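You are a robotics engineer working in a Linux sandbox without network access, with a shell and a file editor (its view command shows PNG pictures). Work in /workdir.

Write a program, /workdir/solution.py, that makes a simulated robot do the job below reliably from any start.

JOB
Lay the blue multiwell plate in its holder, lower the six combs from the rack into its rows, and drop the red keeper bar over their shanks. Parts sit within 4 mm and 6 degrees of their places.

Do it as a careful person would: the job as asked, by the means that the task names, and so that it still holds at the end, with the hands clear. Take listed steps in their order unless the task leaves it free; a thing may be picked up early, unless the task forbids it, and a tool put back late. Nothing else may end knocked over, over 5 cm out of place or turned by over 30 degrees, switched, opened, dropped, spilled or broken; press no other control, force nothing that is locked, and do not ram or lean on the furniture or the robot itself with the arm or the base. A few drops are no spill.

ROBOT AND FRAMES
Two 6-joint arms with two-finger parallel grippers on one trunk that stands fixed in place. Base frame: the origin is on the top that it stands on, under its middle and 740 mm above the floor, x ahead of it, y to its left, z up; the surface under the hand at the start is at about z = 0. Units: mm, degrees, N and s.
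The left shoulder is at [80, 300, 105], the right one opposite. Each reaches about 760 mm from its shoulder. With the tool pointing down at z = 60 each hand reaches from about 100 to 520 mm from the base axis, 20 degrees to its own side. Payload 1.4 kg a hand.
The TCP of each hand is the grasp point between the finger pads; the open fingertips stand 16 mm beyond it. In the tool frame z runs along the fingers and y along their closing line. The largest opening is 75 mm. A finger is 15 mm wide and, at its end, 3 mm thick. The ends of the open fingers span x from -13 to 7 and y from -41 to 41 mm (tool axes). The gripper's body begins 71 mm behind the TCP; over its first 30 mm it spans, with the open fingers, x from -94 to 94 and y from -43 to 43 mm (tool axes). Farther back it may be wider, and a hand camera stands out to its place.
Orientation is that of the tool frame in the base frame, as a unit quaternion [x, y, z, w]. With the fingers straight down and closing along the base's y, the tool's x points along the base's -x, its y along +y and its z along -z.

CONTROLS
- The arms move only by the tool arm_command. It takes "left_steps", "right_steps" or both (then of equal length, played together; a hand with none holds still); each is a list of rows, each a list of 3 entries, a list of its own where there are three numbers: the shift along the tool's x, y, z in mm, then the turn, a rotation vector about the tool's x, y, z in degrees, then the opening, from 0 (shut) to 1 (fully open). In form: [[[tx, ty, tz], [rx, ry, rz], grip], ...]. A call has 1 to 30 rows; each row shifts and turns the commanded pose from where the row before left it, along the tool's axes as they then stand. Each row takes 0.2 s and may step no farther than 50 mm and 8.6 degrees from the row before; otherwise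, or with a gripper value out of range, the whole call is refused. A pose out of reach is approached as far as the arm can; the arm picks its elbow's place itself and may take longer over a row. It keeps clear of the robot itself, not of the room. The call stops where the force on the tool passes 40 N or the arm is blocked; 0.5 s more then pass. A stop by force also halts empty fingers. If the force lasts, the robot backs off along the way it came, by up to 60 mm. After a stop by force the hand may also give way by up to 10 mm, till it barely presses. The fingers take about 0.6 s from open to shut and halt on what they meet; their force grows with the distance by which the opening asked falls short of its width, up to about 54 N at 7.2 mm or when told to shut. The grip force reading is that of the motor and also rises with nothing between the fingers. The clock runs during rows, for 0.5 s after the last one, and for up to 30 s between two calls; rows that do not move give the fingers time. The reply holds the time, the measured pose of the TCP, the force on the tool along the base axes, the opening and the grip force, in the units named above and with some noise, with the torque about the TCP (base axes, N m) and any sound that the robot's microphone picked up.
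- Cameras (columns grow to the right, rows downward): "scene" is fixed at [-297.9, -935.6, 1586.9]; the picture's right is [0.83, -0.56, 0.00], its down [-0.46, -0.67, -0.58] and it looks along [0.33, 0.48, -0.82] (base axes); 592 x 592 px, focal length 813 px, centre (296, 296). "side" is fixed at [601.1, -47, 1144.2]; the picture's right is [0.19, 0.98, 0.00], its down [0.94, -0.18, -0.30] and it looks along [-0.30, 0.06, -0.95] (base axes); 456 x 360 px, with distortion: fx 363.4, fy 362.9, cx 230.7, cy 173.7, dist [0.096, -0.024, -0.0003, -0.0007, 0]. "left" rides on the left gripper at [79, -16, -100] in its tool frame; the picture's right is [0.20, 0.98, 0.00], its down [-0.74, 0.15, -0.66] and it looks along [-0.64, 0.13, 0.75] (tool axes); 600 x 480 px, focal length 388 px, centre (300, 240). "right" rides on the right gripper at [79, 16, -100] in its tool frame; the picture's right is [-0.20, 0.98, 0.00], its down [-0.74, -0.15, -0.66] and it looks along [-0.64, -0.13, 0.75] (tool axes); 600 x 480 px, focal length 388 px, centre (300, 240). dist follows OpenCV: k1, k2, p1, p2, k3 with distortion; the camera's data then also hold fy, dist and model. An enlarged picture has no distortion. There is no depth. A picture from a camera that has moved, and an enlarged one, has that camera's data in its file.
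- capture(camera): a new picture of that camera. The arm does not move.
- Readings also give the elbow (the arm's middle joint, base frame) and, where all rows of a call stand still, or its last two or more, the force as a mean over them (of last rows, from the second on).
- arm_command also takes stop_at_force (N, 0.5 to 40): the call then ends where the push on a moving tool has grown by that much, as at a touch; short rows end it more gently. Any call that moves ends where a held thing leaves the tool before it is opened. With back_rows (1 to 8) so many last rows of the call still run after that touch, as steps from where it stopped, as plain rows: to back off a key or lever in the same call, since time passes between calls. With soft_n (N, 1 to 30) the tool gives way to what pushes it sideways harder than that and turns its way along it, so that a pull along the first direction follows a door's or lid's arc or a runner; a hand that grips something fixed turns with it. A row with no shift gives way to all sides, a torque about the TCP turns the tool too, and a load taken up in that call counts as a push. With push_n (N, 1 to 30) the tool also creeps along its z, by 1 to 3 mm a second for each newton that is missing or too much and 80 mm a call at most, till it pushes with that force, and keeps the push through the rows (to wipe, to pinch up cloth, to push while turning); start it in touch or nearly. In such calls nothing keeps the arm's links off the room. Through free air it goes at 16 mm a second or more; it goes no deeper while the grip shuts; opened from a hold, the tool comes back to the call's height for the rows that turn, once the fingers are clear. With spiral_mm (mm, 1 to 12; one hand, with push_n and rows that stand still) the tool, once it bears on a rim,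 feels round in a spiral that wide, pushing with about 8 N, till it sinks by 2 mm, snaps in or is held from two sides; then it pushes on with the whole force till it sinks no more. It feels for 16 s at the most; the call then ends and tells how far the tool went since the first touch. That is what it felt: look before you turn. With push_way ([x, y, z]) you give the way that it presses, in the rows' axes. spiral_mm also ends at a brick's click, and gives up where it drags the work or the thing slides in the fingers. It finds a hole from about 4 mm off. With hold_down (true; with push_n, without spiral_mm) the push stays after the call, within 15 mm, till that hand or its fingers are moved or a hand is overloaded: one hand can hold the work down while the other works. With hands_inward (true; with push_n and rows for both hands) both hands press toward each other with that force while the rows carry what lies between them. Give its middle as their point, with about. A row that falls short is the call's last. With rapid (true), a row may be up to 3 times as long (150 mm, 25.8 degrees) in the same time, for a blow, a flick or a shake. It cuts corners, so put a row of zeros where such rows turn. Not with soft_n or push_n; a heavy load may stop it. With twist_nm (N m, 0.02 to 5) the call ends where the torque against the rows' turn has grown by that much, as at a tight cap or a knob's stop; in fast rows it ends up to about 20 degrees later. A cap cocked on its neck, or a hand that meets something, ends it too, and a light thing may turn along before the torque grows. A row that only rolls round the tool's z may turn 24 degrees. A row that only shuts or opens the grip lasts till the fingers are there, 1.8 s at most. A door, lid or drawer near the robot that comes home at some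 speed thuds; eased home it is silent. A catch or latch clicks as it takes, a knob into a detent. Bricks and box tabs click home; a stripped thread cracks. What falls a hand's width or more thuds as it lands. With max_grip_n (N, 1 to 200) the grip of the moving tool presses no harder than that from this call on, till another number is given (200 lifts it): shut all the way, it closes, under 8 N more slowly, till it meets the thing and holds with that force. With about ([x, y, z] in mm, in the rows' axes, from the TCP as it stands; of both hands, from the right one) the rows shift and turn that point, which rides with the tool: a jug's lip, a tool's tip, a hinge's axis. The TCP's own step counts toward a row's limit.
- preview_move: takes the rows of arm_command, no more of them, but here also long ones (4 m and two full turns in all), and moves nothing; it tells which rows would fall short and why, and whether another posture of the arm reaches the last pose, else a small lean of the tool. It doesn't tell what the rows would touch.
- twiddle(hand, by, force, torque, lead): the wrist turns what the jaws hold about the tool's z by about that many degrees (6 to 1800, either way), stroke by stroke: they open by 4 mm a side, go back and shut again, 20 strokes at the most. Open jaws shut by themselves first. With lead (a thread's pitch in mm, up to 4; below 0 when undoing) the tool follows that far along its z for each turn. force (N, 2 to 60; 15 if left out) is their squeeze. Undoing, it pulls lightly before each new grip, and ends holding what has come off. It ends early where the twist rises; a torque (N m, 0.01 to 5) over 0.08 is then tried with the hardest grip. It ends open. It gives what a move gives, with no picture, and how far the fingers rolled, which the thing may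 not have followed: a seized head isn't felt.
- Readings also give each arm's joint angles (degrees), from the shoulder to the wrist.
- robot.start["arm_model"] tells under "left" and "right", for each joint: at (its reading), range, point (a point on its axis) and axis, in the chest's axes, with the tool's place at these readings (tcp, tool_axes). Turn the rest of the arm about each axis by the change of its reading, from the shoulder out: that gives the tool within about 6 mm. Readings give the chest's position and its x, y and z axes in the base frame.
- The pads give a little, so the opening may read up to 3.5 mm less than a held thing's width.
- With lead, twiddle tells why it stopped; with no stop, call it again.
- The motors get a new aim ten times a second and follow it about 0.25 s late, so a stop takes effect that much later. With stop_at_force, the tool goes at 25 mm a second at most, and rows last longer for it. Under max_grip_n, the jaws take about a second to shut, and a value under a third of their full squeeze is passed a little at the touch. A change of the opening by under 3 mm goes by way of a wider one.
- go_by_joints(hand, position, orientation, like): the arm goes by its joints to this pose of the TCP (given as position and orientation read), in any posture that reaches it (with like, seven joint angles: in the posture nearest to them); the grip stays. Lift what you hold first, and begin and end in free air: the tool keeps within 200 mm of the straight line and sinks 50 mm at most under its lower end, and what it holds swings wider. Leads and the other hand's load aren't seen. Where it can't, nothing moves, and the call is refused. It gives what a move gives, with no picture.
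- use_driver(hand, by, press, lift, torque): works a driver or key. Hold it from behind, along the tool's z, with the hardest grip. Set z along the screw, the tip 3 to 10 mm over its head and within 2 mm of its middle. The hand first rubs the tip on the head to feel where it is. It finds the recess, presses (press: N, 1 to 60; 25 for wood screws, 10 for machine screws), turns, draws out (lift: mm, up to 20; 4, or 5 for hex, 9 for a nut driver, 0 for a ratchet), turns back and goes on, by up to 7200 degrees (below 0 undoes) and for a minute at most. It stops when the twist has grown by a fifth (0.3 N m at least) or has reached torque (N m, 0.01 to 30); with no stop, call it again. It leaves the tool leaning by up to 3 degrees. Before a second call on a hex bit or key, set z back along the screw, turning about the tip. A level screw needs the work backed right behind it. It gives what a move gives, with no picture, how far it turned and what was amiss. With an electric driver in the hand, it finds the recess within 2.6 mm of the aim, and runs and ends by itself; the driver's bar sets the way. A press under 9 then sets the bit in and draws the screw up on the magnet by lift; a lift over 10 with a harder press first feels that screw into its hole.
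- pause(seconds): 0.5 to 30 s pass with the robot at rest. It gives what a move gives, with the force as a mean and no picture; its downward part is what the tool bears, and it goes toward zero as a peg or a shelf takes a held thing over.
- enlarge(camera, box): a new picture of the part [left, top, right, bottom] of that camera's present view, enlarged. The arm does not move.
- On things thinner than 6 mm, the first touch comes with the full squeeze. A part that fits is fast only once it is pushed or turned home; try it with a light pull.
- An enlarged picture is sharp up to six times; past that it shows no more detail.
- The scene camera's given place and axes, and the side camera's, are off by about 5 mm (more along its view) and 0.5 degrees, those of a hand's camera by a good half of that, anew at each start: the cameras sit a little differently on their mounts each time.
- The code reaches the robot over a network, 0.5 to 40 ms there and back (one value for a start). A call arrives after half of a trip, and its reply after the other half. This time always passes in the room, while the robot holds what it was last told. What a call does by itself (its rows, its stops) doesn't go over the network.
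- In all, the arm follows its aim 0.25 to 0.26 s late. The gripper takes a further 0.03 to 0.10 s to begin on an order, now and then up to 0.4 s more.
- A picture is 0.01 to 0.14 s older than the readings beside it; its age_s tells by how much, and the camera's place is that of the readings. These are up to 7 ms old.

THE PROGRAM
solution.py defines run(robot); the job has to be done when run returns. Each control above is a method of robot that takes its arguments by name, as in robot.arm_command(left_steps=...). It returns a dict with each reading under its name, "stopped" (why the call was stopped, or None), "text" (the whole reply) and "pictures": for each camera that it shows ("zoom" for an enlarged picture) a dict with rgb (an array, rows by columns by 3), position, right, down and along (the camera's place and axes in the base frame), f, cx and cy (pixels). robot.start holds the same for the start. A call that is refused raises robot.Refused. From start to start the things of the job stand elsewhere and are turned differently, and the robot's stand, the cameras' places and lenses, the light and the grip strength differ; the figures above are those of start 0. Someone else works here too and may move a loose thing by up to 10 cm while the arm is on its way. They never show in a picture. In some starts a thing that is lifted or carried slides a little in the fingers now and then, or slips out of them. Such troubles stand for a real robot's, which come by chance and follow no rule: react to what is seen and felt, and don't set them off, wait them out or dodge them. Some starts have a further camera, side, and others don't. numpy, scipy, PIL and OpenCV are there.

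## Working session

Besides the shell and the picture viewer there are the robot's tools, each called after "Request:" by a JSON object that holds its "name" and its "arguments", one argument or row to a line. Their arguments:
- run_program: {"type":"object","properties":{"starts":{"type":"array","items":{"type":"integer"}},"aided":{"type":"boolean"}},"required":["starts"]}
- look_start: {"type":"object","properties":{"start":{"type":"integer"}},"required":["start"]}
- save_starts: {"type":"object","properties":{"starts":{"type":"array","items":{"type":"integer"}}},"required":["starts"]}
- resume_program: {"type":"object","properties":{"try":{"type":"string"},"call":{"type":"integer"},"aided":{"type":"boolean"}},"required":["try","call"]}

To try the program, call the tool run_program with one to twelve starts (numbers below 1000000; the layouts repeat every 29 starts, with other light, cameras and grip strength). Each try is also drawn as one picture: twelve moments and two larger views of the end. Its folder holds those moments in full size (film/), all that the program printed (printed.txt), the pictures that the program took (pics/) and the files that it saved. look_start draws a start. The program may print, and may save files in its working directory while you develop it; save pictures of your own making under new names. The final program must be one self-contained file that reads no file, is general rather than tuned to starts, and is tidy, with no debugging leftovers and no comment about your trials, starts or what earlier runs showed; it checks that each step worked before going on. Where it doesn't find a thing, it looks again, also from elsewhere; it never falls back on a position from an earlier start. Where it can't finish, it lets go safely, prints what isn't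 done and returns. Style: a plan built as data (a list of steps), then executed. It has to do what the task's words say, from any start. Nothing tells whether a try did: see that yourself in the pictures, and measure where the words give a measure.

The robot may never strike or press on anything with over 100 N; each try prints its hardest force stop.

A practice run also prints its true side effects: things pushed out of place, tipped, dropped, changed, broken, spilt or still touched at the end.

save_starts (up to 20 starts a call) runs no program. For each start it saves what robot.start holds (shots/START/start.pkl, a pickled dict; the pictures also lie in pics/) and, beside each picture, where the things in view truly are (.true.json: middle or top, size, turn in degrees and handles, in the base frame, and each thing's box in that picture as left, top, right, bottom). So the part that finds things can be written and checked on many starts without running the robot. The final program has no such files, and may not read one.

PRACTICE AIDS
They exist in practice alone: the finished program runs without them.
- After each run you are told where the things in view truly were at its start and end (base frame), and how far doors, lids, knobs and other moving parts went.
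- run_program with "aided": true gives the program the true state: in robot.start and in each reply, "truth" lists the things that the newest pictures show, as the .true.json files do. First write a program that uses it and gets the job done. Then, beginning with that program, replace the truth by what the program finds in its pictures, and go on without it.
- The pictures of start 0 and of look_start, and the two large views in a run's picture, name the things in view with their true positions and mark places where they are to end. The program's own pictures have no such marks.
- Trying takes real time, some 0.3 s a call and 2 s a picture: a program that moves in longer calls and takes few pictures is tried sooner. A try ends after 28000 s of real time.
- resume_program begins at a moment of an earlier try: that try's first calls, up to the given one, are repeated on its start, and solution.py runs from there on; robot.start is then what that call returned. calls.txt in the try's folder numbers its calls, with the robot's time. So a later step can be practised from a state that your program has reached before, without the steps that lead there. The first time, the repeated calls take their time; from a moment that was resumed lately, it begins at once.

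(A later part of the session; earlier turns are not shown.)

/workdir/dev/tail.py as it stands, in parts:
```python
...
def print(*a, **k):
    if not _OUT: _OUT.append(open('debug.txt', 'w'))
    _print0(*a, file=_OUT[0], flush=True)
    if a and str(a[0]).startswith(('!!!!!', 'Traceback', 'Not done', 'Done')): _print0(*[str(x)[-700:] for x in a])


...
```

```bash
cd /workdir; cat src/60_job.py src/90_run.py; cat dev/build.sh dev/tail.py dev/v.py
```

```text
# ---------------------------------------------------------------- the job

# How far a body may be from where it is thought to be: x, y, z and the turns about them, in its own axes.
ON_TABLE = (100, 100, 0.7, 0.2, 0.2, 30)
IN_RACK = (100, 100, 0.7, 3, 0.3, 30)
IN_HOLDER = (1, 1, 0.3, 0.1, 0.1, 0.5)
IN_HAND = (10, 10, 10, 5, 5, 5)

SEAT_Z = RIM_Z - 88.0  # of a comb's tips, above the plate's underside
SHOULDER_Z, SHANK_TOP_Z = 114.0, 146.0  # above a comb's tips
CARRY_Z = 110.0  # of the underside of what is carried over the holder


class Part(Body):
    """A body that gets handled: its weight, its width in the fingers, and the points that have to land well."""

    def __init__(self, name, shape, weight, width, play, probes):
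        super().__init__(name, shape)
        self.weight, self.width, self.play, self.probes = weight, width, play, np.array(probes, float)
        self.held = None

    def off(self, goal):
        """How far its probes are from where they would be at the goal: sideways, and up or down."""
        off = apply(self.T, self.probes) - apply(goal, self.probes)
        return norm(off[:, :2], axis=1).max(), np.abs(off[:, 2]).max()


def own_axes(slack, T):
    """The covariance for deviations that are given along a body's own axes."""
    R = block_diag(T[:3, :3], T[:3, :3]) * slack
    return R @ R.T


def found(fit):
    return fit.share > 0.42 and fit.hits > 40


def length_of(comb_pose):
    return apply(comb_pose, np.outer(np.linspace(-99, 99, 13), (1, 0, 0)))[:, :2]


class Job:
    def __init__(self, robot):
        self.robot = robot
        self.left, self.right = Arm(robot, "left"), Arm(robot, "right")
        self.scene = robot.start["pictures"]["scene"]
        self.holder, self.rack = Body("holder", holder_shape()), Body("rack", rack_shape())
        self.plate = Part("plate", plate_shape(), 2.5, 19.5, 5, box(-115, 115, -101, 101, 0, 0)[::2])
        self.bar = Part("keeper bar", bar_shape(), 1.2, 32, 20, [(-76, 0, 0), (76, 0, 0)])
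        self.combs = [Part(f"comb {i + 1}", comb_shape(), 3.8, 16, 7, [(-85, 0, 0), (85, 0, 0)]) for i in range(6)]
        self.placed = []

    # ------------------------------------------------------------ looking

    def bodies(self):
        return [b for b in [self.holder, self.plate, self.rack, self.bar] + self.combs if b.T is not None]

    def screens(self):
        return self.left.screens() + self.right.screens()

    def hand_view(self, arm):
        picture = self.robot.capture(camera=arm.side)["pictures"][arm.side]
        arm.q = arm.solve(camera_pose(picture) @ inv(arm.given_mount), arm.q)[0]
        return View(picture, arm.true() @ arm.mount, self.screens(), self.bodies())

    def scene_view(self, centre, radius):
        whole = View(self.scene)
        half = min(radius * whole.f / whole.depth(centre), whole.size.min() / 2)
        middle = np.clip(whole.project(centre), half, whole.size - half)
        frame = np.r_[middle - half, middle + half].round().astype(int).tolist()
        return View(self.robot.enlarge(camera="scene", box=frame)["pictures"]["zoom"], None, self.screens())

    def calibrate(self, arm, view):
        """Find where the hand's camera sits, from the fingers in its picture."""
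        own = View(view.picture, arm.given_mount)
        fingers = Body("fingers", finger_shape(arm.gap), np.eye(4))
        fit, = adjust([(own, fingers)], {own: (4, 4, 4, 0.4, 0.4, 0.4)}, (16,) + COARSE)
        if fit.share > 0.4:
            arm.mount = own.T
        view.T = arm.true() @ arm.mount

    def register(self, arm, view, body, slack, span):
        """Find the body in the hand's view, and fit both its pose and the arm's reading errors."""
        T, fit = seek(view, body, span)
        if not found(fit):
            return False
        anchors = {view: view.T}
        view.T = body.T @ inv(facing(T, yaw_of(body.T))) @ view.T
        adjust([(view, body)], {view: arm.camera_slack(), body: own_axes(slack, body.T)}, FINE, anchors)
        arm.learn(view)
        return True

    def find(self, arm, body, guess, span):
        """The level pose of a body that stands within span of the guess: by the scene camera, else by the hand's."""
        centre, foot = guess[:3, 3], arm.points[0]
        bearing = np.degrees(np.arctan2(*(centre - foot)[1::-1]))
        radius = max(norm((centre - foot)[:2]) - 220, 120)
        for turn in (None, 0, -25, 25):
            if turn is not None:
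                arm.move(level(*foot[:2], 0, bearing + turn) @ tool_pose((radius, 0, 210), 0, 32), opening=FULL_GAP)
            for camera in ("scene",) if turn is None else ("hand", "scene"):
                view = self.hand_view(arm) if camera == "hand" else self.scene_view(centre, span[0] + 140)
                T, fit = seek(view, Body(body.name, body.shape, guess), span, 3000 if camera == "hand" else 1000)
                if found(fit):
                    eye = view.T[:3, 3]
                    place = eye + (T[:3, 3] - eye) * (centre[2] - eye[2]) / (T[2, 3] - eye[2])
                    return facing(level(*place, yaw_of(T)), yaw_of(guess))
        raise Trouble(f"the {body.name} is nowhere to be seen")

    def find_rack(self, guess):
        slots = {comb: pose((0, RACK_PITCH * j, RACK_FLOOR_Z)) for comb, j in zip(self.combs, SIX)
                 if comb not in self.placed}
        shape = self.rack.shape + [s for comb, T in slots.items() for s in placed(comb.shape[:4], T)]
        self.rack.T = None
        for comb in slots:
            comb.T = None
        self.rack.T = self.find(self.left, Body("rack", shape), guess, (130, 130, 0, 0, 0, 40))
        for comb, T in slots.items():
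            comb.T = self.rack.T @ T

    def lookout(self, arm):
        """From here the hand's camera sees the holder and what hangs over it."""
        side = 1 if arm is self.left else -1
        holder = level(290, -45, RAIL_Z) if self.holder.T is None else self.holder.T
        poses = [holder @ tool_pose((-140, 160 * side, z), -47 * side, 38) for z in (150, 142, 134)]
        return max(poses, key=lambda T: min(arm.room(T), 4))

    def watch(self, arm):
        """A view from the lookout, tied to the holder."""
        view = self.hand_view(arm)
        marks = [self.holder] + self.placed
        fits = adjust([(view, m) for m in marks], {view: arm.camera_slack()}, COARSE[1:])
        if fits[0].share < 0.4:
            view.T = arm.true() @ arm.mount
            if not self.register(arm, view, self.holder, (0.01,) * 6, (25, 25, 25, 6, 6, 6)):
                raise Trouble("the holder isn't to be seen from the lookout")
        arm.learn(view)
        return view

    def measure(self, arm, watcher, part):
        """Fit the held part, and the hand that holds it, to the holder: in the pictures of both hands."""
        part.T = arm.true() @ part.held
        seen = self.watch(watcher)
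        T, fit = seek(seen, part, (12, 12, 12, 4, 4, 4), 150)
        if not found(fit):
            raise Trouble(f"the {part.name} isn't to be seen over the holder")
        own = self.hand_view(arm)
        anchors = {own: own.T, part: part.T}
        part.T = facing(T, yaw_of(part.T))
        own.T = part.T @ inv(part.held) @ arm.mount
        marks = [self.holder] + self.placed
        adjust([(own, b) for b in marks + [part]], {own: (3, 3, 3, 1.5, 1.5, 1.5)}, COARSE)
        slack = {seen: IN_HAND, own: IN_HAND, part: IN_HAND, **{m: IN_HOLDER for m in self.placed}}
        adjust([(view, b) for view in (seen, own) for b in marks + [part]], slack)
        arm.learn(own)
        part.held = inv(arm.true()) @ part.T

    # ------------------------------------------------------------ handling

    def take(self, arm, part, grasp, slack, opening, heights):
        """Come down on the part, looking at each height, and grip it."""
        arm.move(shifted(part.T @ grasp, z=heights[0]), opening=opening)
        for height, span in zip(heights[1:] + (0,), ((25, 25, 12, 4, 4, 6), (5, 5, 5, 2, 2, 2))):
            if not self.register(arm, self.hand_view(arm), part, slack, span):
                raise Trouble(f"the {part.name} isn't where it was")
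            arm.settle(shifted(part.T @ grasp, z=max(height, heights[-1])), [(0, 0, 14)], 1.2, 3)
        arm.settle(part.T @ grasp, [(0, 0, 14)], 1.5, 1.5, speed=8, tries=3)
        arm.grip(0)
        if abs(arm.gap - part.width + 1) > 3:
            raise Trouble(f"the fingers missed the {part.name}")
        part.held = inv(arm.true()) @ part.T

    def carry(self, arm, part, *stops, speed=25.0):
        arm.weight = part.weight
        arm.move(*[T @ inv(part.held) for T in stops], speed=speed)
        part.T = arm.true() @ part.held

    def check_hold(self, arm, part):
        view = self.hand_view(arm)
        fit, = adjust([(view, part)], {part: IN_HAND}, (20, 12) + COARSE)
        if not found(fit):
            raise Trouble(f"the {part.name} isn't in the hand")
        part.held = inv(arm.true()) @ part.T

    def hold_at(self, arm, part, T, sideways, upward, **options):
        arm.settle(T @ inv(part.held), apply(part.held, part.probes), sideways, upward, **options)
        part.T = arm.true() @ part.held

    def line_up(self, arm, watcher, part, goal, height):
        """Bring the held part right over its goal, as the cameras see it."""
        self.measure(arm, watcher, part)
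        for _ in range(4):
            self.hold_at(arm, part, shifted(goal(), z=height), 1.2, 2.5)
            self.measure(arm, watcher, part)
            aside, above = part.off(shifted(goal(), z=height))
            if aside < 1.8 and above < 5:
                return

    def set_down(self, arm, part, goal, heights):
        """Lower the part by stages, minding that it doesn't stand on anything, and let go at the bottom."""
        for height in heights:
            self.hold_at(arm, part, shifted(goal, z=height), 9, 9, speed=8, tries=1)
            if arm.miss(apply(part.held, part.probes))[1] > 7:
                raise Trouble(f"the {part.name} stands on something")
        arm.weight = 0.0
        self.hold_at(arm, part, shifted(goal, z=-2), 9, 9, speed=4, tries=1)
        arm.grip(part.width + part.play)
        part.T, part.held = goal, None
        arm.move(shifted(arm.true(arm.aim), z=40), speed=10, fine=True)

    def confirm(self, watcher, part, goal):
        view = self.watch(watcher)
        fit = adjust([(view, b) for b in [part, self.holder] + self.placed], {view: IN_HAND, part: IN_HAND}, COARSE)[0]
        aside, above = part.off(goal)
        if not found(fit) or aside > 5 or above > 3.5:
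            raise Trouble(f"the {part.name} doesn't sit in its place")
        self.placed.append(part)

    def route(self, start, end, grasp, obstacles):
        """Stops for a comb from start to end, with its turn made where there is most room. None if there is no way."""
        ways = []
        for x in np.arange(-130, 71, 20):
            for y in np.arange(0, 301, 20):
                spot = apply(self.holder.T, (x, y, 0))[:2]
                stops = [start, level(*spot, CARRY_Z, yaw_of(start)), level(*spot, CARRY_Z, yaw_of(end)), end]
                legs = [(a, between(a, b)) for a, b in zip(stops, stops[1:])]
                swept = np.vstack([length_of(moved(a, step * t)) for a, step in legs for t in np.linspace(0.15, 1, 8)])
                clearance = obstacles.query(swept)[0].min()
                ways.append((min(clearance, 55) - 0.03 * sum(norm(step[:3]) for _, step in legs), clearance, stops))
        for _, clearance, stops in sorted(ways, key=lambda way: -way[0])[:30]:
            if clearance > 36 and self.left.room(*[T @ grasp for T in stops]) > 2:
                return stops

    # ------------------------------------------------------------ steps

    def raise_hands(self):
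        for arm in (self.left, self.right):
            x, y, z = arm.true()[:3, 3]
            stops = []
            for height in np.arange(225, z, -25)[::-1]:
                leaning = (tool_pose((x, y, height), 0, lean) for lean in range(0, 48, 3))
                stops.append(max(leaning, key=lambda T: min(arm.room(T), 2)))
            arm.move(*stops, speed=15)
            arm.move(self.lookout(arm))

    def survey(self):
        self.holder.T = self.find(self.left, self.holder, level(290, -45, RAIL_Z), (80, 80, 0, 0, 0, 10))
        for arm, slack in ((self.left, 5), (self.right, 3)):
            arm.move(self.lookout(arm))
            view = self.hand_view(arm)
            self.calibrate(arm, view)
            self.register(arm, view, self.holder, (slack, slack, 0.3, 0.05, 0.05, 0.5), (25, 25, 25, 6, 6, 6))
        self.find_rack(level(345, 270, 0))

    def lay_plate(self):
        arm, watcher, plate = self.right, self.left, self.plate
        goal = self.holder.T @ level(0, 0, 0, -90)
        plate.T = self.find(arm, plate, level(330, -330, REST_Z, -90), (140, 140, 0, 0, 0, 55))
        over = [levelled(T, CARRY_Z) for T in (plate.T, goal)]
        grasps = [tool_pose((0, ROW_PITCH / 2 - 3.5, 23.6), 90, lean) for lean in (12, 16, 20, 24)]
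        grasp = max(grasps, key=lambda G: min(arm.room(*[T @ G for T in over + [plate.T, goal]]), 4))
        watcher.move(self.lookout(watcher))
        arm.move(shifted(plate.T @ grasp, z=100) @ pose(rotvec=(0, -12, 0)))
        self.take(arm, plate, grasp, ON_TABLE, plate.width + plate.play, (70, 20))
        self.carry(arm, plate, levelled(plate.T, CARRY_Z), speed=15)
        self.check_hold(arm, plate)
        self.carry(arm, plate, levelled(goal, CARRY_Z))
        self.line_up(arm, watcher, plate, lambda: goal, 18)
        self.set_down(arm, plate, goal, (0,))
        self.confirm(watcher, plate, goal)
        arm.move(self.lookout(arm), opening=FULL_GAP)

    def lower_comb(self, index):
        arm, watcher, comb = self.left, self.right, self.combs[index]

        def goal():
            return self.plate.T @ pose((0, -ROW_PITCH * SIX[index], SEAT_Z))

        end = levelled(goal() @ pose((0, -25, 0)), CARRY_Z)
        others = [length_of(c.T) for c in self.combs if c is not comb]
        obstacles = cKDTree(np.vstack(others + [c[:, :2] for c in watcher.screens()[:4]]))
        options = sorted(((turn, lean) for turn in (0, 10, 20, 30) for lean in (30, 35, 40, 45)),
                         key=lambda o: abs(o[0] - 20) + 2 * abs(o[1] - 35) + 2 * max(0, -o[0] - yaw_of(comb.T)))
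        for turn, lean in options:
            grasp = level(0, 0, 133, turn) @ tool_pose((-2.5, 0, 0), 0, lean)
            start = levelled(comb.T, CARRY_Z)
            if arm.room(*[T @ grasp for T in (comb.T, start, end, levelled(goal(), CARRY_Z), goal())]) > 3:
                stops = self.route(start, end, grasp, obstacles)
                if stops:
                    break
        else:
            raise Trouble(f"there is no way for {comb.name}")
        arm.move(shifted(comb.T @ grasp, z=85), opening=40)
        self.take(arm, comb, grasp, IN_RACK, 40, (55, 22))
        self.carry(arm, comb, comb.T @ pose((0, 0, 45)), levelled(comb.T, CARRY_Z), speed=12)
        self.check_hold(arm, comb)
        self.carry(arm, comb, *stops[1:])
        self.line_up(arm, watcher, comb, goal, 97)
        self.set_down(arm, comb, goal(), (68, 35, 0))
        self.confirm(watcher, comb, goal())
        arm.move(shifted(arm.true(), z=45))

    def drop_bar(self):
        arm, watcher, bar = self.right, self.left, self.bar

        def goal():
            shanks = np.array([apply(comb.T, (0, 0, SHANK_TOP_Z - 8)) for comb in self.combs])
            x, y, _ = -SIX @ shanks
            return level(*shanks.mean(0)[:2], self.plate.T[2, 3] + SEAT_Z + SHOULDER_Z, np.degrees(np.arctan2(y, x)))

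        watcher.move(self.lookout(watcher), opening=FULL_GAP)
        bar.T = self.find(arm, bar, level(350, -470, 0, -20), (170, 170, 0, 0, 0, 90))
        high = goal()[2, 3] + 52
        options = [(T, tool_pose((-5, 0, 18), 0, lean)) for lean in (28, 32, 36) for T in (bar.T, bar.T @ level(0, 0, 0, 180))]
        bar.T, grasp = max(options, key=lambda o: min(8, arm.room(*[T @ o[1] for T in (
            o[0], shifted(o[0], z=110), levelled(goal(), high))])))
        arm.move(shifted(bar.T @ grasp, z=140))
        self.take(arm, bar, grasp, ON_TABLE, bar.width + bar.play, (80, 25))
        self.carry(arm, bar, shifted(bar.T, z=70), speed=15)
        self.check_hold(arm, bar)
        self.carry(arm, bar, levelled(goal() @ pose((0, -230, 0)), high), levelled(goal(), high))
        self.line_up(arm, watcher, bar, goal, 40)
        self.set_down(arm, bar, goal(), (15, 0))
        self.confirm(watcher, bar, goal())
        arm.move(shifted(arm.true(), z=25), self.lookout(arm))


PLAN = [("raise the hands", Job.raise_hands),
        ("find the holder and the rack", Job.survey),
        ("lay the plate in its holder", Job.lay_plate),
        *[(f"lower comb {i + 1} into its row", Job.lower_comb, i) for i in range(6)],
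        ("drop the keeper bar over the shanks", Job.drop_bar)]


def run(robot):
    job = Job(robot)
    for name, step, *arguments in PLAN:
        step(job, *arguments)
#!/bin/bash
# build.sh final | build.sh [LAST] [runs/NNN_startK STEP]
cd /workdir
cat src/*.py > solution.py
[ "$1" = final ] && exit
cat dev/tail.py >> solution.py
echo "LAST = ${1:-99}" >> solution.py
if [ -n "$2" ]; then echo "RESUME = ('$2', $3)" >> solution.py; python -c "import pickle;print('resume at call',pickle.load(open('$2/state_$3.pkl','rb'))['n'])"; else echo "RESUME = None" >> solution.py; fi
python -m py_compile solution.py


# ================================================================ development harness
import pickle as _pk, time as _time, os as _os, traceback as _tb, glob as _glob
np.set_printoptions(suppress=True, precision=1, linewidth=200)
_LOG = []
_print0 = print
_OUT = []


def print(*a, **k):
    if not _OUT: _OUT.append(open('debug.txt', 'w'))
    _print0(*a, file=_OUT[0], flush=True)
    if a and str(a[0]).startswith(('!!!!!', 'Traceback', 'Not done', 'Done')): _print0(*[str(x)[-700:] for x in a])


_N = [0]
_TRUTH = {}


def _draw(view, bodies, label):
    im = view.rgb[:, :, ::-1].copy()
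    im[view.free == 0, 0] = np.minimum(im[view.free == 0, 0].astype(int) + 40, 255)
    for b in bodies:
        p, t, n, s = view.match(b, 2)
        if not len(p):
            continue
        px = view.project(apply(b.T, p))
        e = np.abs(((t - px) * n).sum(1))
        for q, ok in zip(px, (s > .2) & (e < 1.2)):
            cv2.circle(im, tuple(np.round(q * 8).astype(int).tolist()), 8, (0, 200, 0) if ok else (255, 0, 255), -1, cv2.LINE_AA, 3)
    cv2.putText(im, label, (4, im.shape[0] - 8), 0, .55, (0, 255, 255), 2)
    return im


def _fmt(T):
    r = turn_of(level(0, 0, 0, -yaw_of(T)) @ T)
    return f"[{T[0,3]:.1f} {T[1,3]:.1f} {T[2,3]:.1f} | {r[0]:.1f} {r[1]:.1f} {yaw_of(T):.1f}]"


class _Robot:
    def __init__(self, robot):
        self._r, self.start, self.Refused = robot, robot.start, robot.Refused

    def __getattr__(self, name):
        def call(**k):
            r = getattr(self._r, name)(**k)
            _N[0] += 1
            slim = {a: b for a, b in r.items() if a != 'pictures'}
            slim['pictures'] = {c: {a: b for a, b in p.items() if a != 'rgb'} for c, p in r['pictures'].items()}
            for c, p in r['pictures'].items():
                p['tag'] = f"{_N[0]:03d}_{c}"
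            _LOG.append(dict(n=_N[0], name=name, args=k, reply=slim))
            if r.get('truth'):
                _TRUTH['now'] = r['truth']
            return r
        return call


_adjust0, _seek0, _send0, _learn0 = adjust, seek, Arm.send, Arm.learn
_DEPTH = [0]


def adjust(sights, slack, *a, **k):
    before = {i: i.T for i in slack}
    fits = _adjust0(sights, slack, *a, **k)
    if not _DEPTH[0]:
        for v in dict.fromkeys(v for v, _ in sights):
            tag = v.picture.get('tag', 'start')
            bs = [b for w, b in sights if w is v]
            if bs[0].name == 'fingers':
                tag += 'F'
            cv2.imwrite(f'o_{tag}.jpg', _draw(v, bs, tag), [1, 90])
            print(f'   fit {tag}:', ', '.join(f'{b.name} {f.hits}/{f.share:.2f}' for (w, b), f in zip(sights, fits) if w is v),
                  '| cam', between(before[v], v.T) if v in slack else '')
        for b in slack:
            if isinstance(b, Body) and np.abs(between(before[b], b.T)).max() > 0.15:
                t = [x for x in _TRUTH.get('now', []) if b.name.split()[0] in x['name'] and 'case' not in x['name']]
                c = apply(b.T, (0, 0, {'c': 73, 'p': 9.5, 'k': 7, 'r': 23}.get(b.name[0], 0)))
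                t = min(t, key=lambda x: norm(c - x['centre'])) if t else None
                print(f'      {b.name} {_fmt(b.T)}', f"truth off {c - t['centre']} yaw {wrap(yaw_of(b.T) - t['yaw'] + 90 * (b.name[0] == 'k'), 180):.1f} tilt {t['tilt']}" if t else '')
    return fits


def seek(view, body, *a, **k):
    _DEPTH[0] += 1
    t0 = _time.time()
    T, fit = _seek0(view, body, *a, **k)
    _DEPTH[0] -= 1
    tag = view.picture.get('tag', 'start')
    print(f'   seek {body.name} in {tag}: {fit.hits}/{fit.share:.2f} {_fmt(T)} off {between(body.T, T)} {_time.time() - t0:.1f}s')
    cv2.imwrite(f'o_{tag}_s{body.name[0]}.jpg', _draw(view, [Body(body.name, body.shape, T)], tag + ' seek ' + body.name), [1, 90])
    return T, fit


def _send(self, commands, **k):
    try:
        _send0(self, commands, **k)
    finally:
        r = _LOG[-1]['reply']
        _LOG[-1]['arm'] = dict(side=self.side, aim=self.aim, q=self.q, cmd=self.solve(self.command, self.aim)[0], weight=self.weight,
                               trim=self.trim, error=self.error.copy())
        print(f"{_N[0]:3d} t={r['time_s']} {self.side[0]} at {self.true()[:3, 3]} miss {between(self.true(self.aim), self.true())} gap {self.gap} F {r[self.side + '_ft_force']} {r['stopped'] or ''} {'OUT OF REACH' if 'out of reach' in r['text'] else ''}",
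              *[l for l in r['text'].split('\n') if 'sound' in l or 'hear' in l])


def _learn(self, view):
    _learn0(self, view)
    _LOG[-1].setdefault('learn', []).append(dict(side=self.side, q=self.q, T=self.true(), weight=self.weight))
    print(f'      {self.side} error', self.error)


Arm.send, Arm.learn = _send, _learn


def _state(job):
    def pack(x):
        if isinstance(x, Body): return ('B', x.name)
        if isinstance(x, list) and x and isinstance(x[0], Body): return ('L', [b.name for b in x])
        return ('V', x)
    bodies = [job.holder, job.plate, job.rack, job.bar] + job.combs
    return dict(n=_N[0], T={b.name: b.T for b in bodies},
                arms={a.side: {k: pack(v) for k, v in a.__dict__.items() if k != 'robot'} for a in (job.left, job.right)},
                job={k: pack(v) for k, v in job.__dict__.items() if k not in ('robot', 'left', 'right')})


def _restore(job, st):
    bodies = {b.name: b for b in [job.holder, job.plate, job.rack, job.bar] + job.combs}
    un = lambda p: bodies[p[1]] if p[0] == 'B' else [bodies[n] for n in p[1]] if p[0] == 'L' else p[1]
    for n, T in st['T'].items(): bodies[n].T = T
    for a in (job.left, job.right): a.__dict__.update({k: un(v) for k, v in st['arms'][a.side].items()})
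    job.__dict__.update({k: un(v) for k, v in st['job'].items()})
    _N[0] = st['n']


_run0 = run


def run(robot):
    global PLAN
    r = _Robot(robot)
    first = 0
    if RESUME:
        r.start = _pk.load(open(f'/workdir/{RESUME[0]}/start.pkl', 'rb'))
        first = RESUME[1]
    _pk.dump(r.start, open('start.pkl', 'wb'))

    def wrapped(i, name, step):
        def go(job, *a):
            if i < first or i > LAST: return
            if RESUME and i == first and not _LOG: _restore(job, _pk.load(open(f'/workdir/{RESUME[0]}/state_{i}.pkl', 'rb')))
            if not _os.path.exists(f'state_{i}.pkl'): _pk.dump(_state(job), open(f'state_{i}.pkl', 'wb'))
            print(f'===== step {i} {name} (after call {_N[0]})')
            try:
                step(job, *a)
            except Trouble as e:
                print(f'!!!!! Trouble in step {i} at call {_N[0]}:', e)
                raise
            _pk.dump(_state(job), open(f'state_{i + 1}.pkl', 'wb'))
        return go
    plan0 = PLAN
    PLAN = [(s[0], wrapped(i, s[0], s[1]), *s[2:]) for i, s in enumerate(PLAN)]
    try:
        _run0(r)
    except Trouble:
        pass
    except Exception:
        print(_tb.format_exc())
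    finally:
        PLAN = plan0
        _pk.dump(_LOG, open('log.pkl', 'wb'))
from u import *
import glob as _g, time
for _f in sorted(_g.glob('/workdir/src/[0-8]*.py')): exec(compile(open(_f).read(),_f,'exec'))
def draw(view,bodies,k=1,box=None,gamma=1,label=None):
    im=view.rgb[:,:,::-1].copy()
    im=(255*(im/255.)**gamma).astype(np.uint8)
    im[view.free==0,0]=np.minimum(im[view.free==0,0].astype(int)+50,255)
    im=cv2.resize(im,None,fx=k,fy=k,interpolation=cv2.INTER_CUBIC)
    for b in bodies:
        p,t,n,s=view.match(b,2)
        if not len(p): continue
        px=view.project(apply(b.T,p)); e=np.abs(((t-px)*n).sum(1))
        for q,ok in zip(px,(s>.2)&(e<1.2)):
            cv2.circle(im,tuple(np.round(((q+.5)*k-.5)*8).astype(int)),8,(0,200,0) if ok else (255,0,255),-1,cv2.LINE_AA,3)
    if box: im=im[box[1]*k:box[3]*k,box[0]*k:box[2]*k].copy()
    if label: cv2.putText(im,str(label),(4,16),0,.55,(0,255,255),2)
    return im
def toolT(r,h):
    T=np.eye(4); T[:3,:3]=Rotation.from_quat(r[h+'_orientation']).as_matrix(); T[:3,3]=r[h+'_position']; return T
def truth(s):
    out={}
    for c in('scene','side','left','right'):
        f=f'/workdir/shots/{s}/pics/000_{c}.true.json'
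        if os.path.exists(f):
            for t in json.load(open(f))['things']: out[(t['name'],tuple(t['centre']))]=t
    return list(out.values())
def named(ts,w): return [t for t in ts if w in t['name']]
STARTS=sorted(int(d) for d in os.listdir('/workdir/shots'))
def start(s): return pickle.load(open(f'/workdir/shots/{s}/start.pkl','rb'))
```

```bash
cd /workdir; ls runs/008_start1 runs/009_start1 runs/008_start1/film; cat dev/t.py; cat dev/cal.py
```

```text
runs/008_start1:
calls.txt
debug.txt
film
film.png
log.pkl
o_005_zoom_sh.jpg
o_007_left.jpg
o_007_leftF.jpg
o_007_left_sh.jpg
o_009_right.jpg
o_009_rightF.jpg
o_009_right_sh.jpg
o_010_zoom_sr.jpg
o_011_zoom_sp.jpg
o_015_right.jpg
o_015_right_sp.jpg
o_018_right.jpg
o_018_right_sp.jpg
o_024_right.jpg
o_026_left.jpg
o_026_left_sp.jpg
o_027_right.jpg
o_030_left.jpg
o_030_left_sp.jpg
o_031_right.jpg
o_036_left.jpg
o_040_left.jpg
o_040_left_sc.jpg
o_043_left.jpg
o_043_left_sc.jpg
o_048_left.jpg
o_050_right.jpg
o_050_right_sc.jpg
o_051_left.jpg
o_056_right.jpg
o_056_right_sc.jpg
o_057_left.jpg
o_061_right.jpg
o_061_right_sc.jpg
o_062_left.jpg
o_069_right.jpg
pics
printed.txt
solution.py
start.pkl
state_0.pkl
state_1.pkl
state_2.pkl
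state_3.pkl

runs/008_start1/film:
00_0s.png
01_5s.png
02_17s.png
03_22s.png
04_28s.png
05_41s.png
06_48s.png
07_59s.png
08_67s.png
09_72s.png
10_86s.png
11_88s.png

runs/009_start1:
calls.txt
debug.txt
film
film.png
log.pkl
pics
printed.txt
solution.py
start.pkl
state_3.pkl
state_4.pkl
from cal import *
log=[l for l in run_log('runs/009_start1') if 'pic' in l]
class R: pass
r=R(); r.start=start(1); job=Job(r)
H=level(319,-25.2,74,-.4)
makers=dict(holder=mk_holder,plate=mk_plate,comb=mk_comb)
B=dict(holder=Body('holder',mk_holder(PAR),H),plate=Body('plate',mk_plate(PAR),H@level(0,0,0,-90)),comb=Body('comb',mk_comb(PAR),H@level(76,0,-70.5,-90)))
def V(l):
    cam=l['args']['camera']
    if cam=='scene': return View(l['pic'],None,(),B.values())
    T=l['T']; arm=getattr(job,cam); tool=T@inv(arm.given_mount)
    return View(l['pic'],T,[apply(tool,s.corners) for s in finger_shape(72)],B.values())
groups=[[V(l) for l in log[:4]]]+[[V(l) for l in log[i:i+3]] for i in range(4,22,3)]
for vs in groups:
    for reach in(30,20,12,8,5,3):
        for it in range(1):
            # one shared pose: fit with the pose of the first view by moving the bodies as one
            U=Body('all',B['holder'].shape+placed(B['comb'].shape[:3],inv(H)@B['comb'].T),H)
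            keep=[v.bodies for v in vs]
            for v in vs: v.bodies=[]
            f=adjust([(v,U) for v in vs],{U:(20,20,20,3,3,3)},(reach,))
            T=H@inv(U.T)@vs[0].T
            for v,k in zip(vs,keep): v.T=T; v.bodies=k
    print([(x.hits,round(x.share,2)) for x in f])
sl=dict(holder=(.01,)*6,plate=(2,2,.01,.01,.01,1),comb=(2,2,3,2,1,1))
par=gn(groups,B,makers,dict(PAR),1.,(10,8,6,5,4,3,3,2,2),sl,fixed=('phx','pr'))
pickle.dump((par,{n:b.T for n,b in B.items()},[vs[0].T for vs in groups]),open('dev/cal1.pkl','wb'))
tile([draw(v,B.values())[:480] for v in(groups[0][2],groups[1][1],groups[2][1],groups[3][1],groups[4][1],groups[5][1])],3,'v/a.png')
from v import *
def run_log(d):
    "log entries with their pictures filled in"
    log=pickle.load(open(f'{d}/log.pkl','rb'))
    fs=[f for f in sorted(glob.glob(f'{d}/pics/*.png')) if '/000_' not in f]
    pl=[l for l in log if l['reply']['pictures']]
    for l,f in zip(pl[::-1],fs[::-1]):
        c,=l['reply']['pictures']; l['pic']=dict(l['reply']['pictures'][c],rgb=cv2.imread(f)[:,:,::-1].copy(),tag=f"{l['n']:03d}")
    return log
def gn(groups,bodies,makers,par,prior,reaches,bslack,fixed=()):
    """groups: lists of views sharing one pose; bodies: name->Body; makers: name->f(par)"""
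    ks=[k for k in par if k not in fixed]; par0=dict(par); anch={n:b.T for n,b in bodies.items()}
    for reach in reaches:
        for n,b in bodies.items(): b.shape=makers[n](par)
        alts={n:{k:makers[n]({**par,k:par[k]+.02}) for k in ks if k[0]==n[0]} for n in bodies}
        N=len(ks)+6*len(groups)+6*len(bodies); H=np.zeros((N,N)); g=np.zeros(N); stats={}
        for i,k in enumerate(ks): H[i,i]+=1/prior**2; g[i]+=(par0[k]-par[k])/prior**2
        for gi,vs in enumerate(groups):
            o=len(ks)+6*gi; H[o:o+6,o:o+6]+=np.eye(6)*1e-3
            for v in vs:
                for bi,(n,b) in enumerate(bodies.items()):
                    if getattr(v,'only',None) and n not in v.only: continue
                    p,t,nn,s=v.match(b,reach)
                    if not len(p): continue
                    W=apply(b.T,p); px=v.project(W); e=((t-px)*nn).sum(1); w=.3*s/(1+(e/(.4*reach))**2)**2
                    q=(W-v.T[:3,3])@v.T[:3,:3]; sl=np.c_[nn,-(nn*q[:,:2]).sum(1)/q[:,2]]*v.f/q[:,2:]@v.T[:3,:3].T
                    J=np.zeros((len(p),N)); J[:,o:o+6]=-np.c_[sl,np.radians(np.cross(W-v.T[:3,3],sl))]
                    ob=len(ks)+6*len(groups)+6*bi; J[:,ob:ob+6]=np.c_[sl,np.radians(np.cross(W-b.T[:3,3],sl))]
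                    eye=apply(inv(b.T),v.T[:3,3])
                    for k,a in alts[n].items():
                        qq=np.vstack([z.outline(eye)[0] for z in a if z.look is not None]); dd,i=cKDTree(qq).query(p)
                        J[:,ks.index(k)]=((np.where(dd[:,None]<.15,qq[i]-p,0)@b.T[:3,:3].T)*sl).sum(1)/.02
                    H+=J.T@(J*w[:,None]); g+=J.T@(w*e); st=stats.setdefault(n,[0,0]); st[0]+=((s>.2)&(np.abs(e)<1.2)).sum(); st[1]+=len(p)
        for bi,(n,b) in enumerate(bodies.items()):
            ob=len(ks)+6*len(groups)+6*bi; K=np.diag(1/np.square(bslack[n])); H[ob:ob+6,ob:ob+6]+=K; g[ob:ob+6]+=K@between(b.T,anch[n])
        d=np.linalg.solve(H,g)
        for i,k in enumerate(ks): par[k]+=d[i]
        for gi,vs in enumerate(groups):
            T=moved(vs[0].T,d[len(ks)+6*gi:][:6])
            for v in vs: v.T=T
        for bi,b in enumerate(bodies.values()): b.T=moved(b.T,d[len(ks)+6*len(groups)+6*bi:][:6])
        print(reach,{n:round(a/b,2) for n,(a,b) in stats.items()},flush=True)
    sd=np.sqrt(np.diag(inv(H)))
    print(' '.join(f'{k}={par[k]:.2f}({s:.2f})' for k,s in zip(ks,sd)))
    for n,b in bodies.items(): b.shape=makers[n](par); print(n,b.T[:3,3],turn_of(level(0,0,0,-yaw_of(b.T))@b.T),round(yaw_of(b.T),2))
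    return par
def mk_holder(P):
    g=lambda k:P['h'+k]; X,Y=g('X'),g('Y')
    shape=[Solid(box(-g('BX'),g('BX'),-g('BY'),g('BY'),-g('H')-g('bt'),-g('H')),BRIGHT,spacing=10)]
    sec=((0,0),(g('wb'),0),(g('wb'),g('hv')),(g('wt'),g('hb')),(0,g('hb')))
    for v in(-1,1):
        shape.append(Solid(box(-X,X,g('RY')*v,Y*v,-g('t'),0),ANY,spacing=10))
        for u in(-1,1):
            shape+=[Solid([(u*x,v*(Y-w),z) for x in(g('L'),X) for w,z in sec],DARK,spacing=4),
                    Solid([(u*(X-w),v*y,z) for y in(g('S'),g('S2')) for w,z in sec],DARK,spacing=4),
                    Solid(circle(g('PX')*u,g('PY')*v,-g('H'),g('pr'))+circle(g('PX')*u,g('PY')*v,-g('t'),g('pr')),ANY,joined=(-g('t'),),spacing=10)]
    return shape
def mk_plate(P):
    g=lambda k:P['p'+k]
    wells=[hole((g('px')*i,g('py')*j,g('H')),g('ri'),BLUE,count=12) for i in SEVEN for j in SIX]
    wells+=[Solid(circle(g('px')*i,g('py')*j,g('z1'),g('ro'),12)+circle(g('px')*i,g('py')*j,g('H')-1,g('ro'),12)) for i in SEVEN for j in SIX]
    wells+=[hole((g('px')*i,g('py')*j,g('z1')),g('ro'),BLUE,count=12) for i in SEVEN for j in SIX]
    return [Solid(slab(g('hx'),g('hy'),0,g('z1'),g('r')),BLUE,spacing=4)]+wells
def mk_comb(P):
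    g=lambda k:P['c'+k]; hx,hy=g('hx'),g('hy')
    shape=[Solid(box(-hx,hx,-hy,hy,g('c'),g('b')),DARK,capped=True),Solid(box(-hx,hx,-hy,hy,g('b'),g('a')),ANY,spacing=8),
      Solid(box(-g('bx'),g('bx'),-g('by'),g('by'),g('a'),g('bt')),CREAM,spacing=4),
      Solid(circle(0,0,g('bt'),g('r'))+circle(0,0,g('ch'),g('r'))+circle(0,0,146,g('rt')),ANY,spacing=3),Rim(circle(0,0,146,g('rt'),10),ANY)]
    shape+=[Rim(circle(x,0,g('a')+.5,g('ts'),8),ANY) for x in(-g('s1'),-g('s2'),g('s2'),g('s1'))]
    for x in g('p')*SEVEN:
        shape+=[hole((x,(hy+.4)*v,g('d')),g('rs'),DARK,(0,v,0),6) for v in(-1,1)]
    return shape
PAR=dict(hX=113.9,hY=127.6,hBX=113.7,hBY=127.5,hH=72.4,hbt=1.6,hwb=11.9,hwt=7.9,hhv=4,hhb=11,hRY=103.2,ht=8,hL=65.3,hS=103.2,hS2=115.7,hPX=84.3,hPY=116,hpr=6.2,
 phx=115.,phy=101.,pz1=1.6,pr=14,ppx=28.4,ppy=30.4,pH=17,pri=8,pro=9.75,
 chx=99,chy=12,cc=93,cb=105,ca=108,cbx=44.5,cby=10.3,cbt=114,cr=8,cch=141,crt=4.4,cts=3,cs1=88.6,cs2=64.5,cp=28.4,cd=98.7,crs=2.3)
```

View /workdir/start0/pics/000_scene.png

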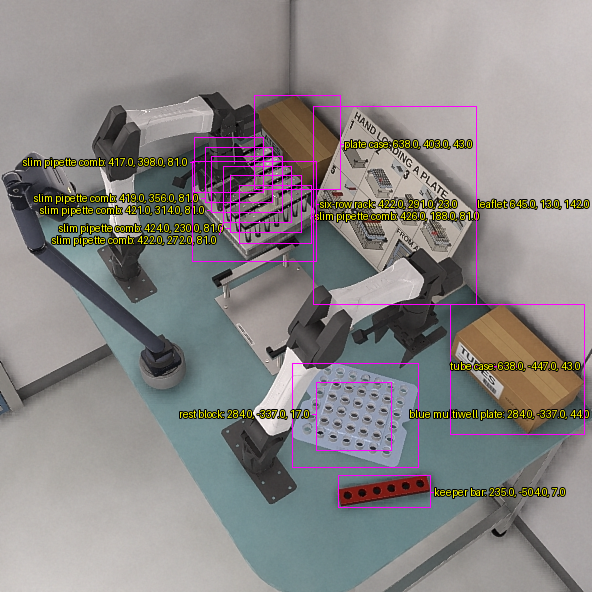

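```bash
cd /workdir; ls -t v | head -50; ls runs/002_start1/pics | head -40; cat dev/u.py | head -40; cat dev/tile.py
```

```text
a.png
b.png
m2.png
m1.png
m0.png
000_left.json
000_left.png
000_right.json
000_right.png
000_scene.json
000_scene.png
000_side.json
000_side.png
import sys,json,os,glob; sys.path.insert(0,'/workdir/dev')
from base import *
np.set_printoptions(suppress=True,precision=2,linewidth=170)
def load(run,name):
    d=glob.glob(f'/workdir/runs/{run:03d}_*')[0] if isinstance(run,int) else run
    f=glob.glob(f'{d}/pics/{name}*.png')[0]
    c=json.load(open(f[:-4]+'.json'))
    for k in('position','right','down','along'): c[k]=np.array(c[k],float)
    c['rgb']=cv2.imread(f)[:,:,::-1].copy()
    return c
def ray(c,u,v):
    return c['along']+c['right']*(u-c['cx'])/c['f']+c['down']*(v-c['cy'])/c['f']
def onz(c,u,v,z):
    r=ray(c,u,v); return c['position']+r*(z-c['position'][2])/r[2]
def crop(c,box,k=4,grid=10,gamma=1):
    x0,y0,x1,y1=box
    im=cv2.resize(c['rgb'][y0:y1,x0:x1,::-1],None,fx=k,fy=k,interpolation=cv2.INTER_CUBIC)
    im=(255*(im/255.)**gamma).astype(np.uint8)
    for x in range((x0//grid+1)*grid,x1,grid):
        X=int((x-x0)*k); cv2.line(im,(X,0),(X,6),(0,255,255)); 
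        if x%(2*grid)==0: cv2.putText(im,str(x),(X-12,18),0,.4,(0,255,255))
        for y in range((y0//grid+1)*grid,y1,grid): cv2.circle(im,(X,int((y-y0)*k)),1,(0,200,255),-1)
    for y in range((y0//grid+1)*grid,y1,grid):
        if y%(2*grid)==0: cv2.putText(im,str(y),(2,int((y-y0)*k)+4),0,.4,(0,255,255))
    return im
def tile(ims,n,out):
    H=max(i.shape[0] for i in ims);W=max(i.shape[1] for i in ims)
    r=(len(ims)+n-1)//n
    c=np.zeros((r*H,n*W,3),np.uint8)
    for k,i in enumerate(ims): c[k//n*H:k//n*H+i.shape[0],k%n*W:k%n*W+i.shape[1]]=i
    cv2.imwrite(out,c)
import sys,cv2,numpy as np
out=sys.argv[1]; n=int(sys.argv[2]); fs=sys.argv[3:]
ims=[cv2.imread(f) for f in fs]
H=max(i.shape[0] for i in ims);W=max(i.shape[1] for i in ims)
r=(len(ims)+n-1)//n
c=np.zeros((r*H,n*W,3),np.uint8)
for k,i in enumerate(ims):
    i=i.copy(); cv2.putText(i,fs[k].split('/')[-1][:-4],(4,16),0,.55,(0,255,255),1)
    c[k//n*H:k//n*H+i.shape[0],k%n*W:k%n*W+i.shape[1]]=i
cv2.imwrite(out,c)
```

View /workdir/runs/008_start1/film/11_88s.png

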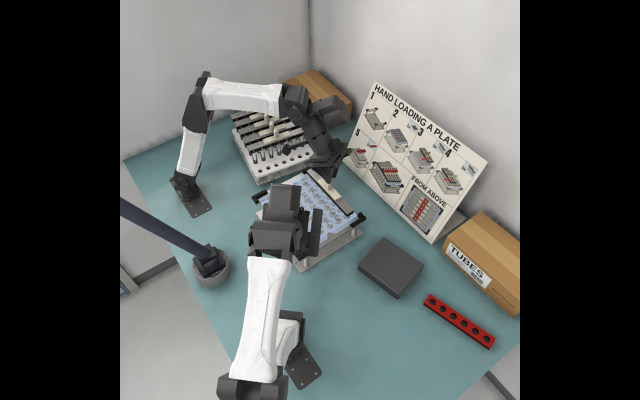

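```bash
cd /workdir; for d in runs/003_start1 runs/004_start1 runs/005_start1 runs/006_start1; do echo $d; ls $d/pics/*.png | xargs -n1 basename | tr '\n' ' '; echo; done; ls pics | head; cat shots/1/pics/000_scene.true.json | head -c 1500
```

```text
runs/003_start1
000_left.png 000_right.png 000_scene.png 000_side.png 006_scene.png 007_zoom.png 008_zoom.png 009_zoom.png 010_zoom.png 011_zoom.png 012_zoom.png 013_zoom.png 014_zoom.png 015_zoom.png 016_side.png 
runs/004_start1
000_left.png 000_right.png 000_scene.png 000_side.png 004_left.png 007_left.png 008_zoom.png 010_left.png 013_right.png 015_right.png 016_zoom.png 019_right.png 020_zoom.png 022_right.png 024_right.png 026_right.png 029_right.png 030_zoom.png 032_right.png 036_right.png 037_zoom.png 039_right.png 040_scene.png 041_zoom.png 042_zoom.png 043_zoom.png 
runs/005_start1
000_left.png 000_right.png 000_scene.png 000_side.png 006_right.png 008_left.png 010_left.png 013_left.png 015_left.png 018_left.png 022_left.png 023_right.png 024_zoom.png 026_right.png 027_zoom.png 029_right.png 030_zoom.png 032_right.png 033_zoom.png 037_right.png 038_zoom.png 039_scene.png 040_zoom.png 
runs/006_start1
023_left.png 
{"time_s": 0.0, "things": [{"name": "blue multiwell plate", "centre": [405.0, -284.0, 44.0], "size": [230.0, 202.0, 19.0], "yaw": -77.0, "tilt": 0, "foot_top_z": [34.0, 53.0], "box": [337, 332, 482, 468]}, {"name": "slim pipette comb", "centre": [365.0, 203.0, 81.0], "size": [198.0, 24.0, 146.0], "yaw": -9.0, "tilt": 2, "foot_top_z": [8.0, 154.0], "handles": [[365.0, 205.0, 136.0]], "box": [195, 199, 284, 263]}, {"name": "slim pipette comb", "centre": [371.0, 244.0, 81.0], "size": [198.0, 24.0, 146.0], "yaw": -9.0, "tilt": 2, "foot_top_z": [8.0, 154.0], "handles": [[371.0, 246.0, 136.0]], "box": [188, 190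, 276, 243]}, {"name": "slim pipette comb", "centre": [377.0, 283.0, 81.0], "size": [198.0, 24.0, 146.0], "yaw": -9.0, "tilt": 0, "foot_top_z": [8.0, 154.0], "handles": [[377.0, 283.0, 136.0]], "box": [182, 179, 268, 231]}, {"name": "slim pipette comb", "centre": [384.0, 327.0, 81.0], "size": [198.0, 24.0, 146.0], "yaw": -9.0, "tilt": 2, "foot_top_z": [8.0, 154.0], "handles": [[384.0, 329.0, 136.0]], "box": [175, 167, 226, 219]}, {"name": "slim pipette comb", "centre": [390.0, 369.0, 81.0], "size": [198.0, 24.0, 146.0], "yaw": -9.0, "tilt": 2, "foot_top_z": [8.0, 154.0], "handles": [[390.0, 371.0, 136.0]], "box": [169, 156, 228, 208]}, {"name": "slim pipette comb", "centre": [396.0, 411.0, 81.0], "size": [198.0, 24.0, 146.0], "yaw": -9.0, "tilt": 2, "foot_top_z": [8.0, 154.0], "handles": [[397.0, 412.0, 136.0]], "box": [163, 145, 241, 197]}, {"name": "keeper bar", "centre": [
```

```bash
cd /workdir; python dev/tile.py v/a.png 3 runs/003_start1/pics/00{7,8,9}_zoom.png runs/003_start1/pics/01{0,1,2}_zoom.png; python -c "
import cv2;i=cv2.imread('/workdir/v/a.png');print(i.shape);cv2.imwrite('/workdir/v/a.png',cv2.resize(i,None,fx=.75,fy=.75,interpolation=cv2.INTER_AREA))"
```

```text
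(1184, 1776, 3)
```

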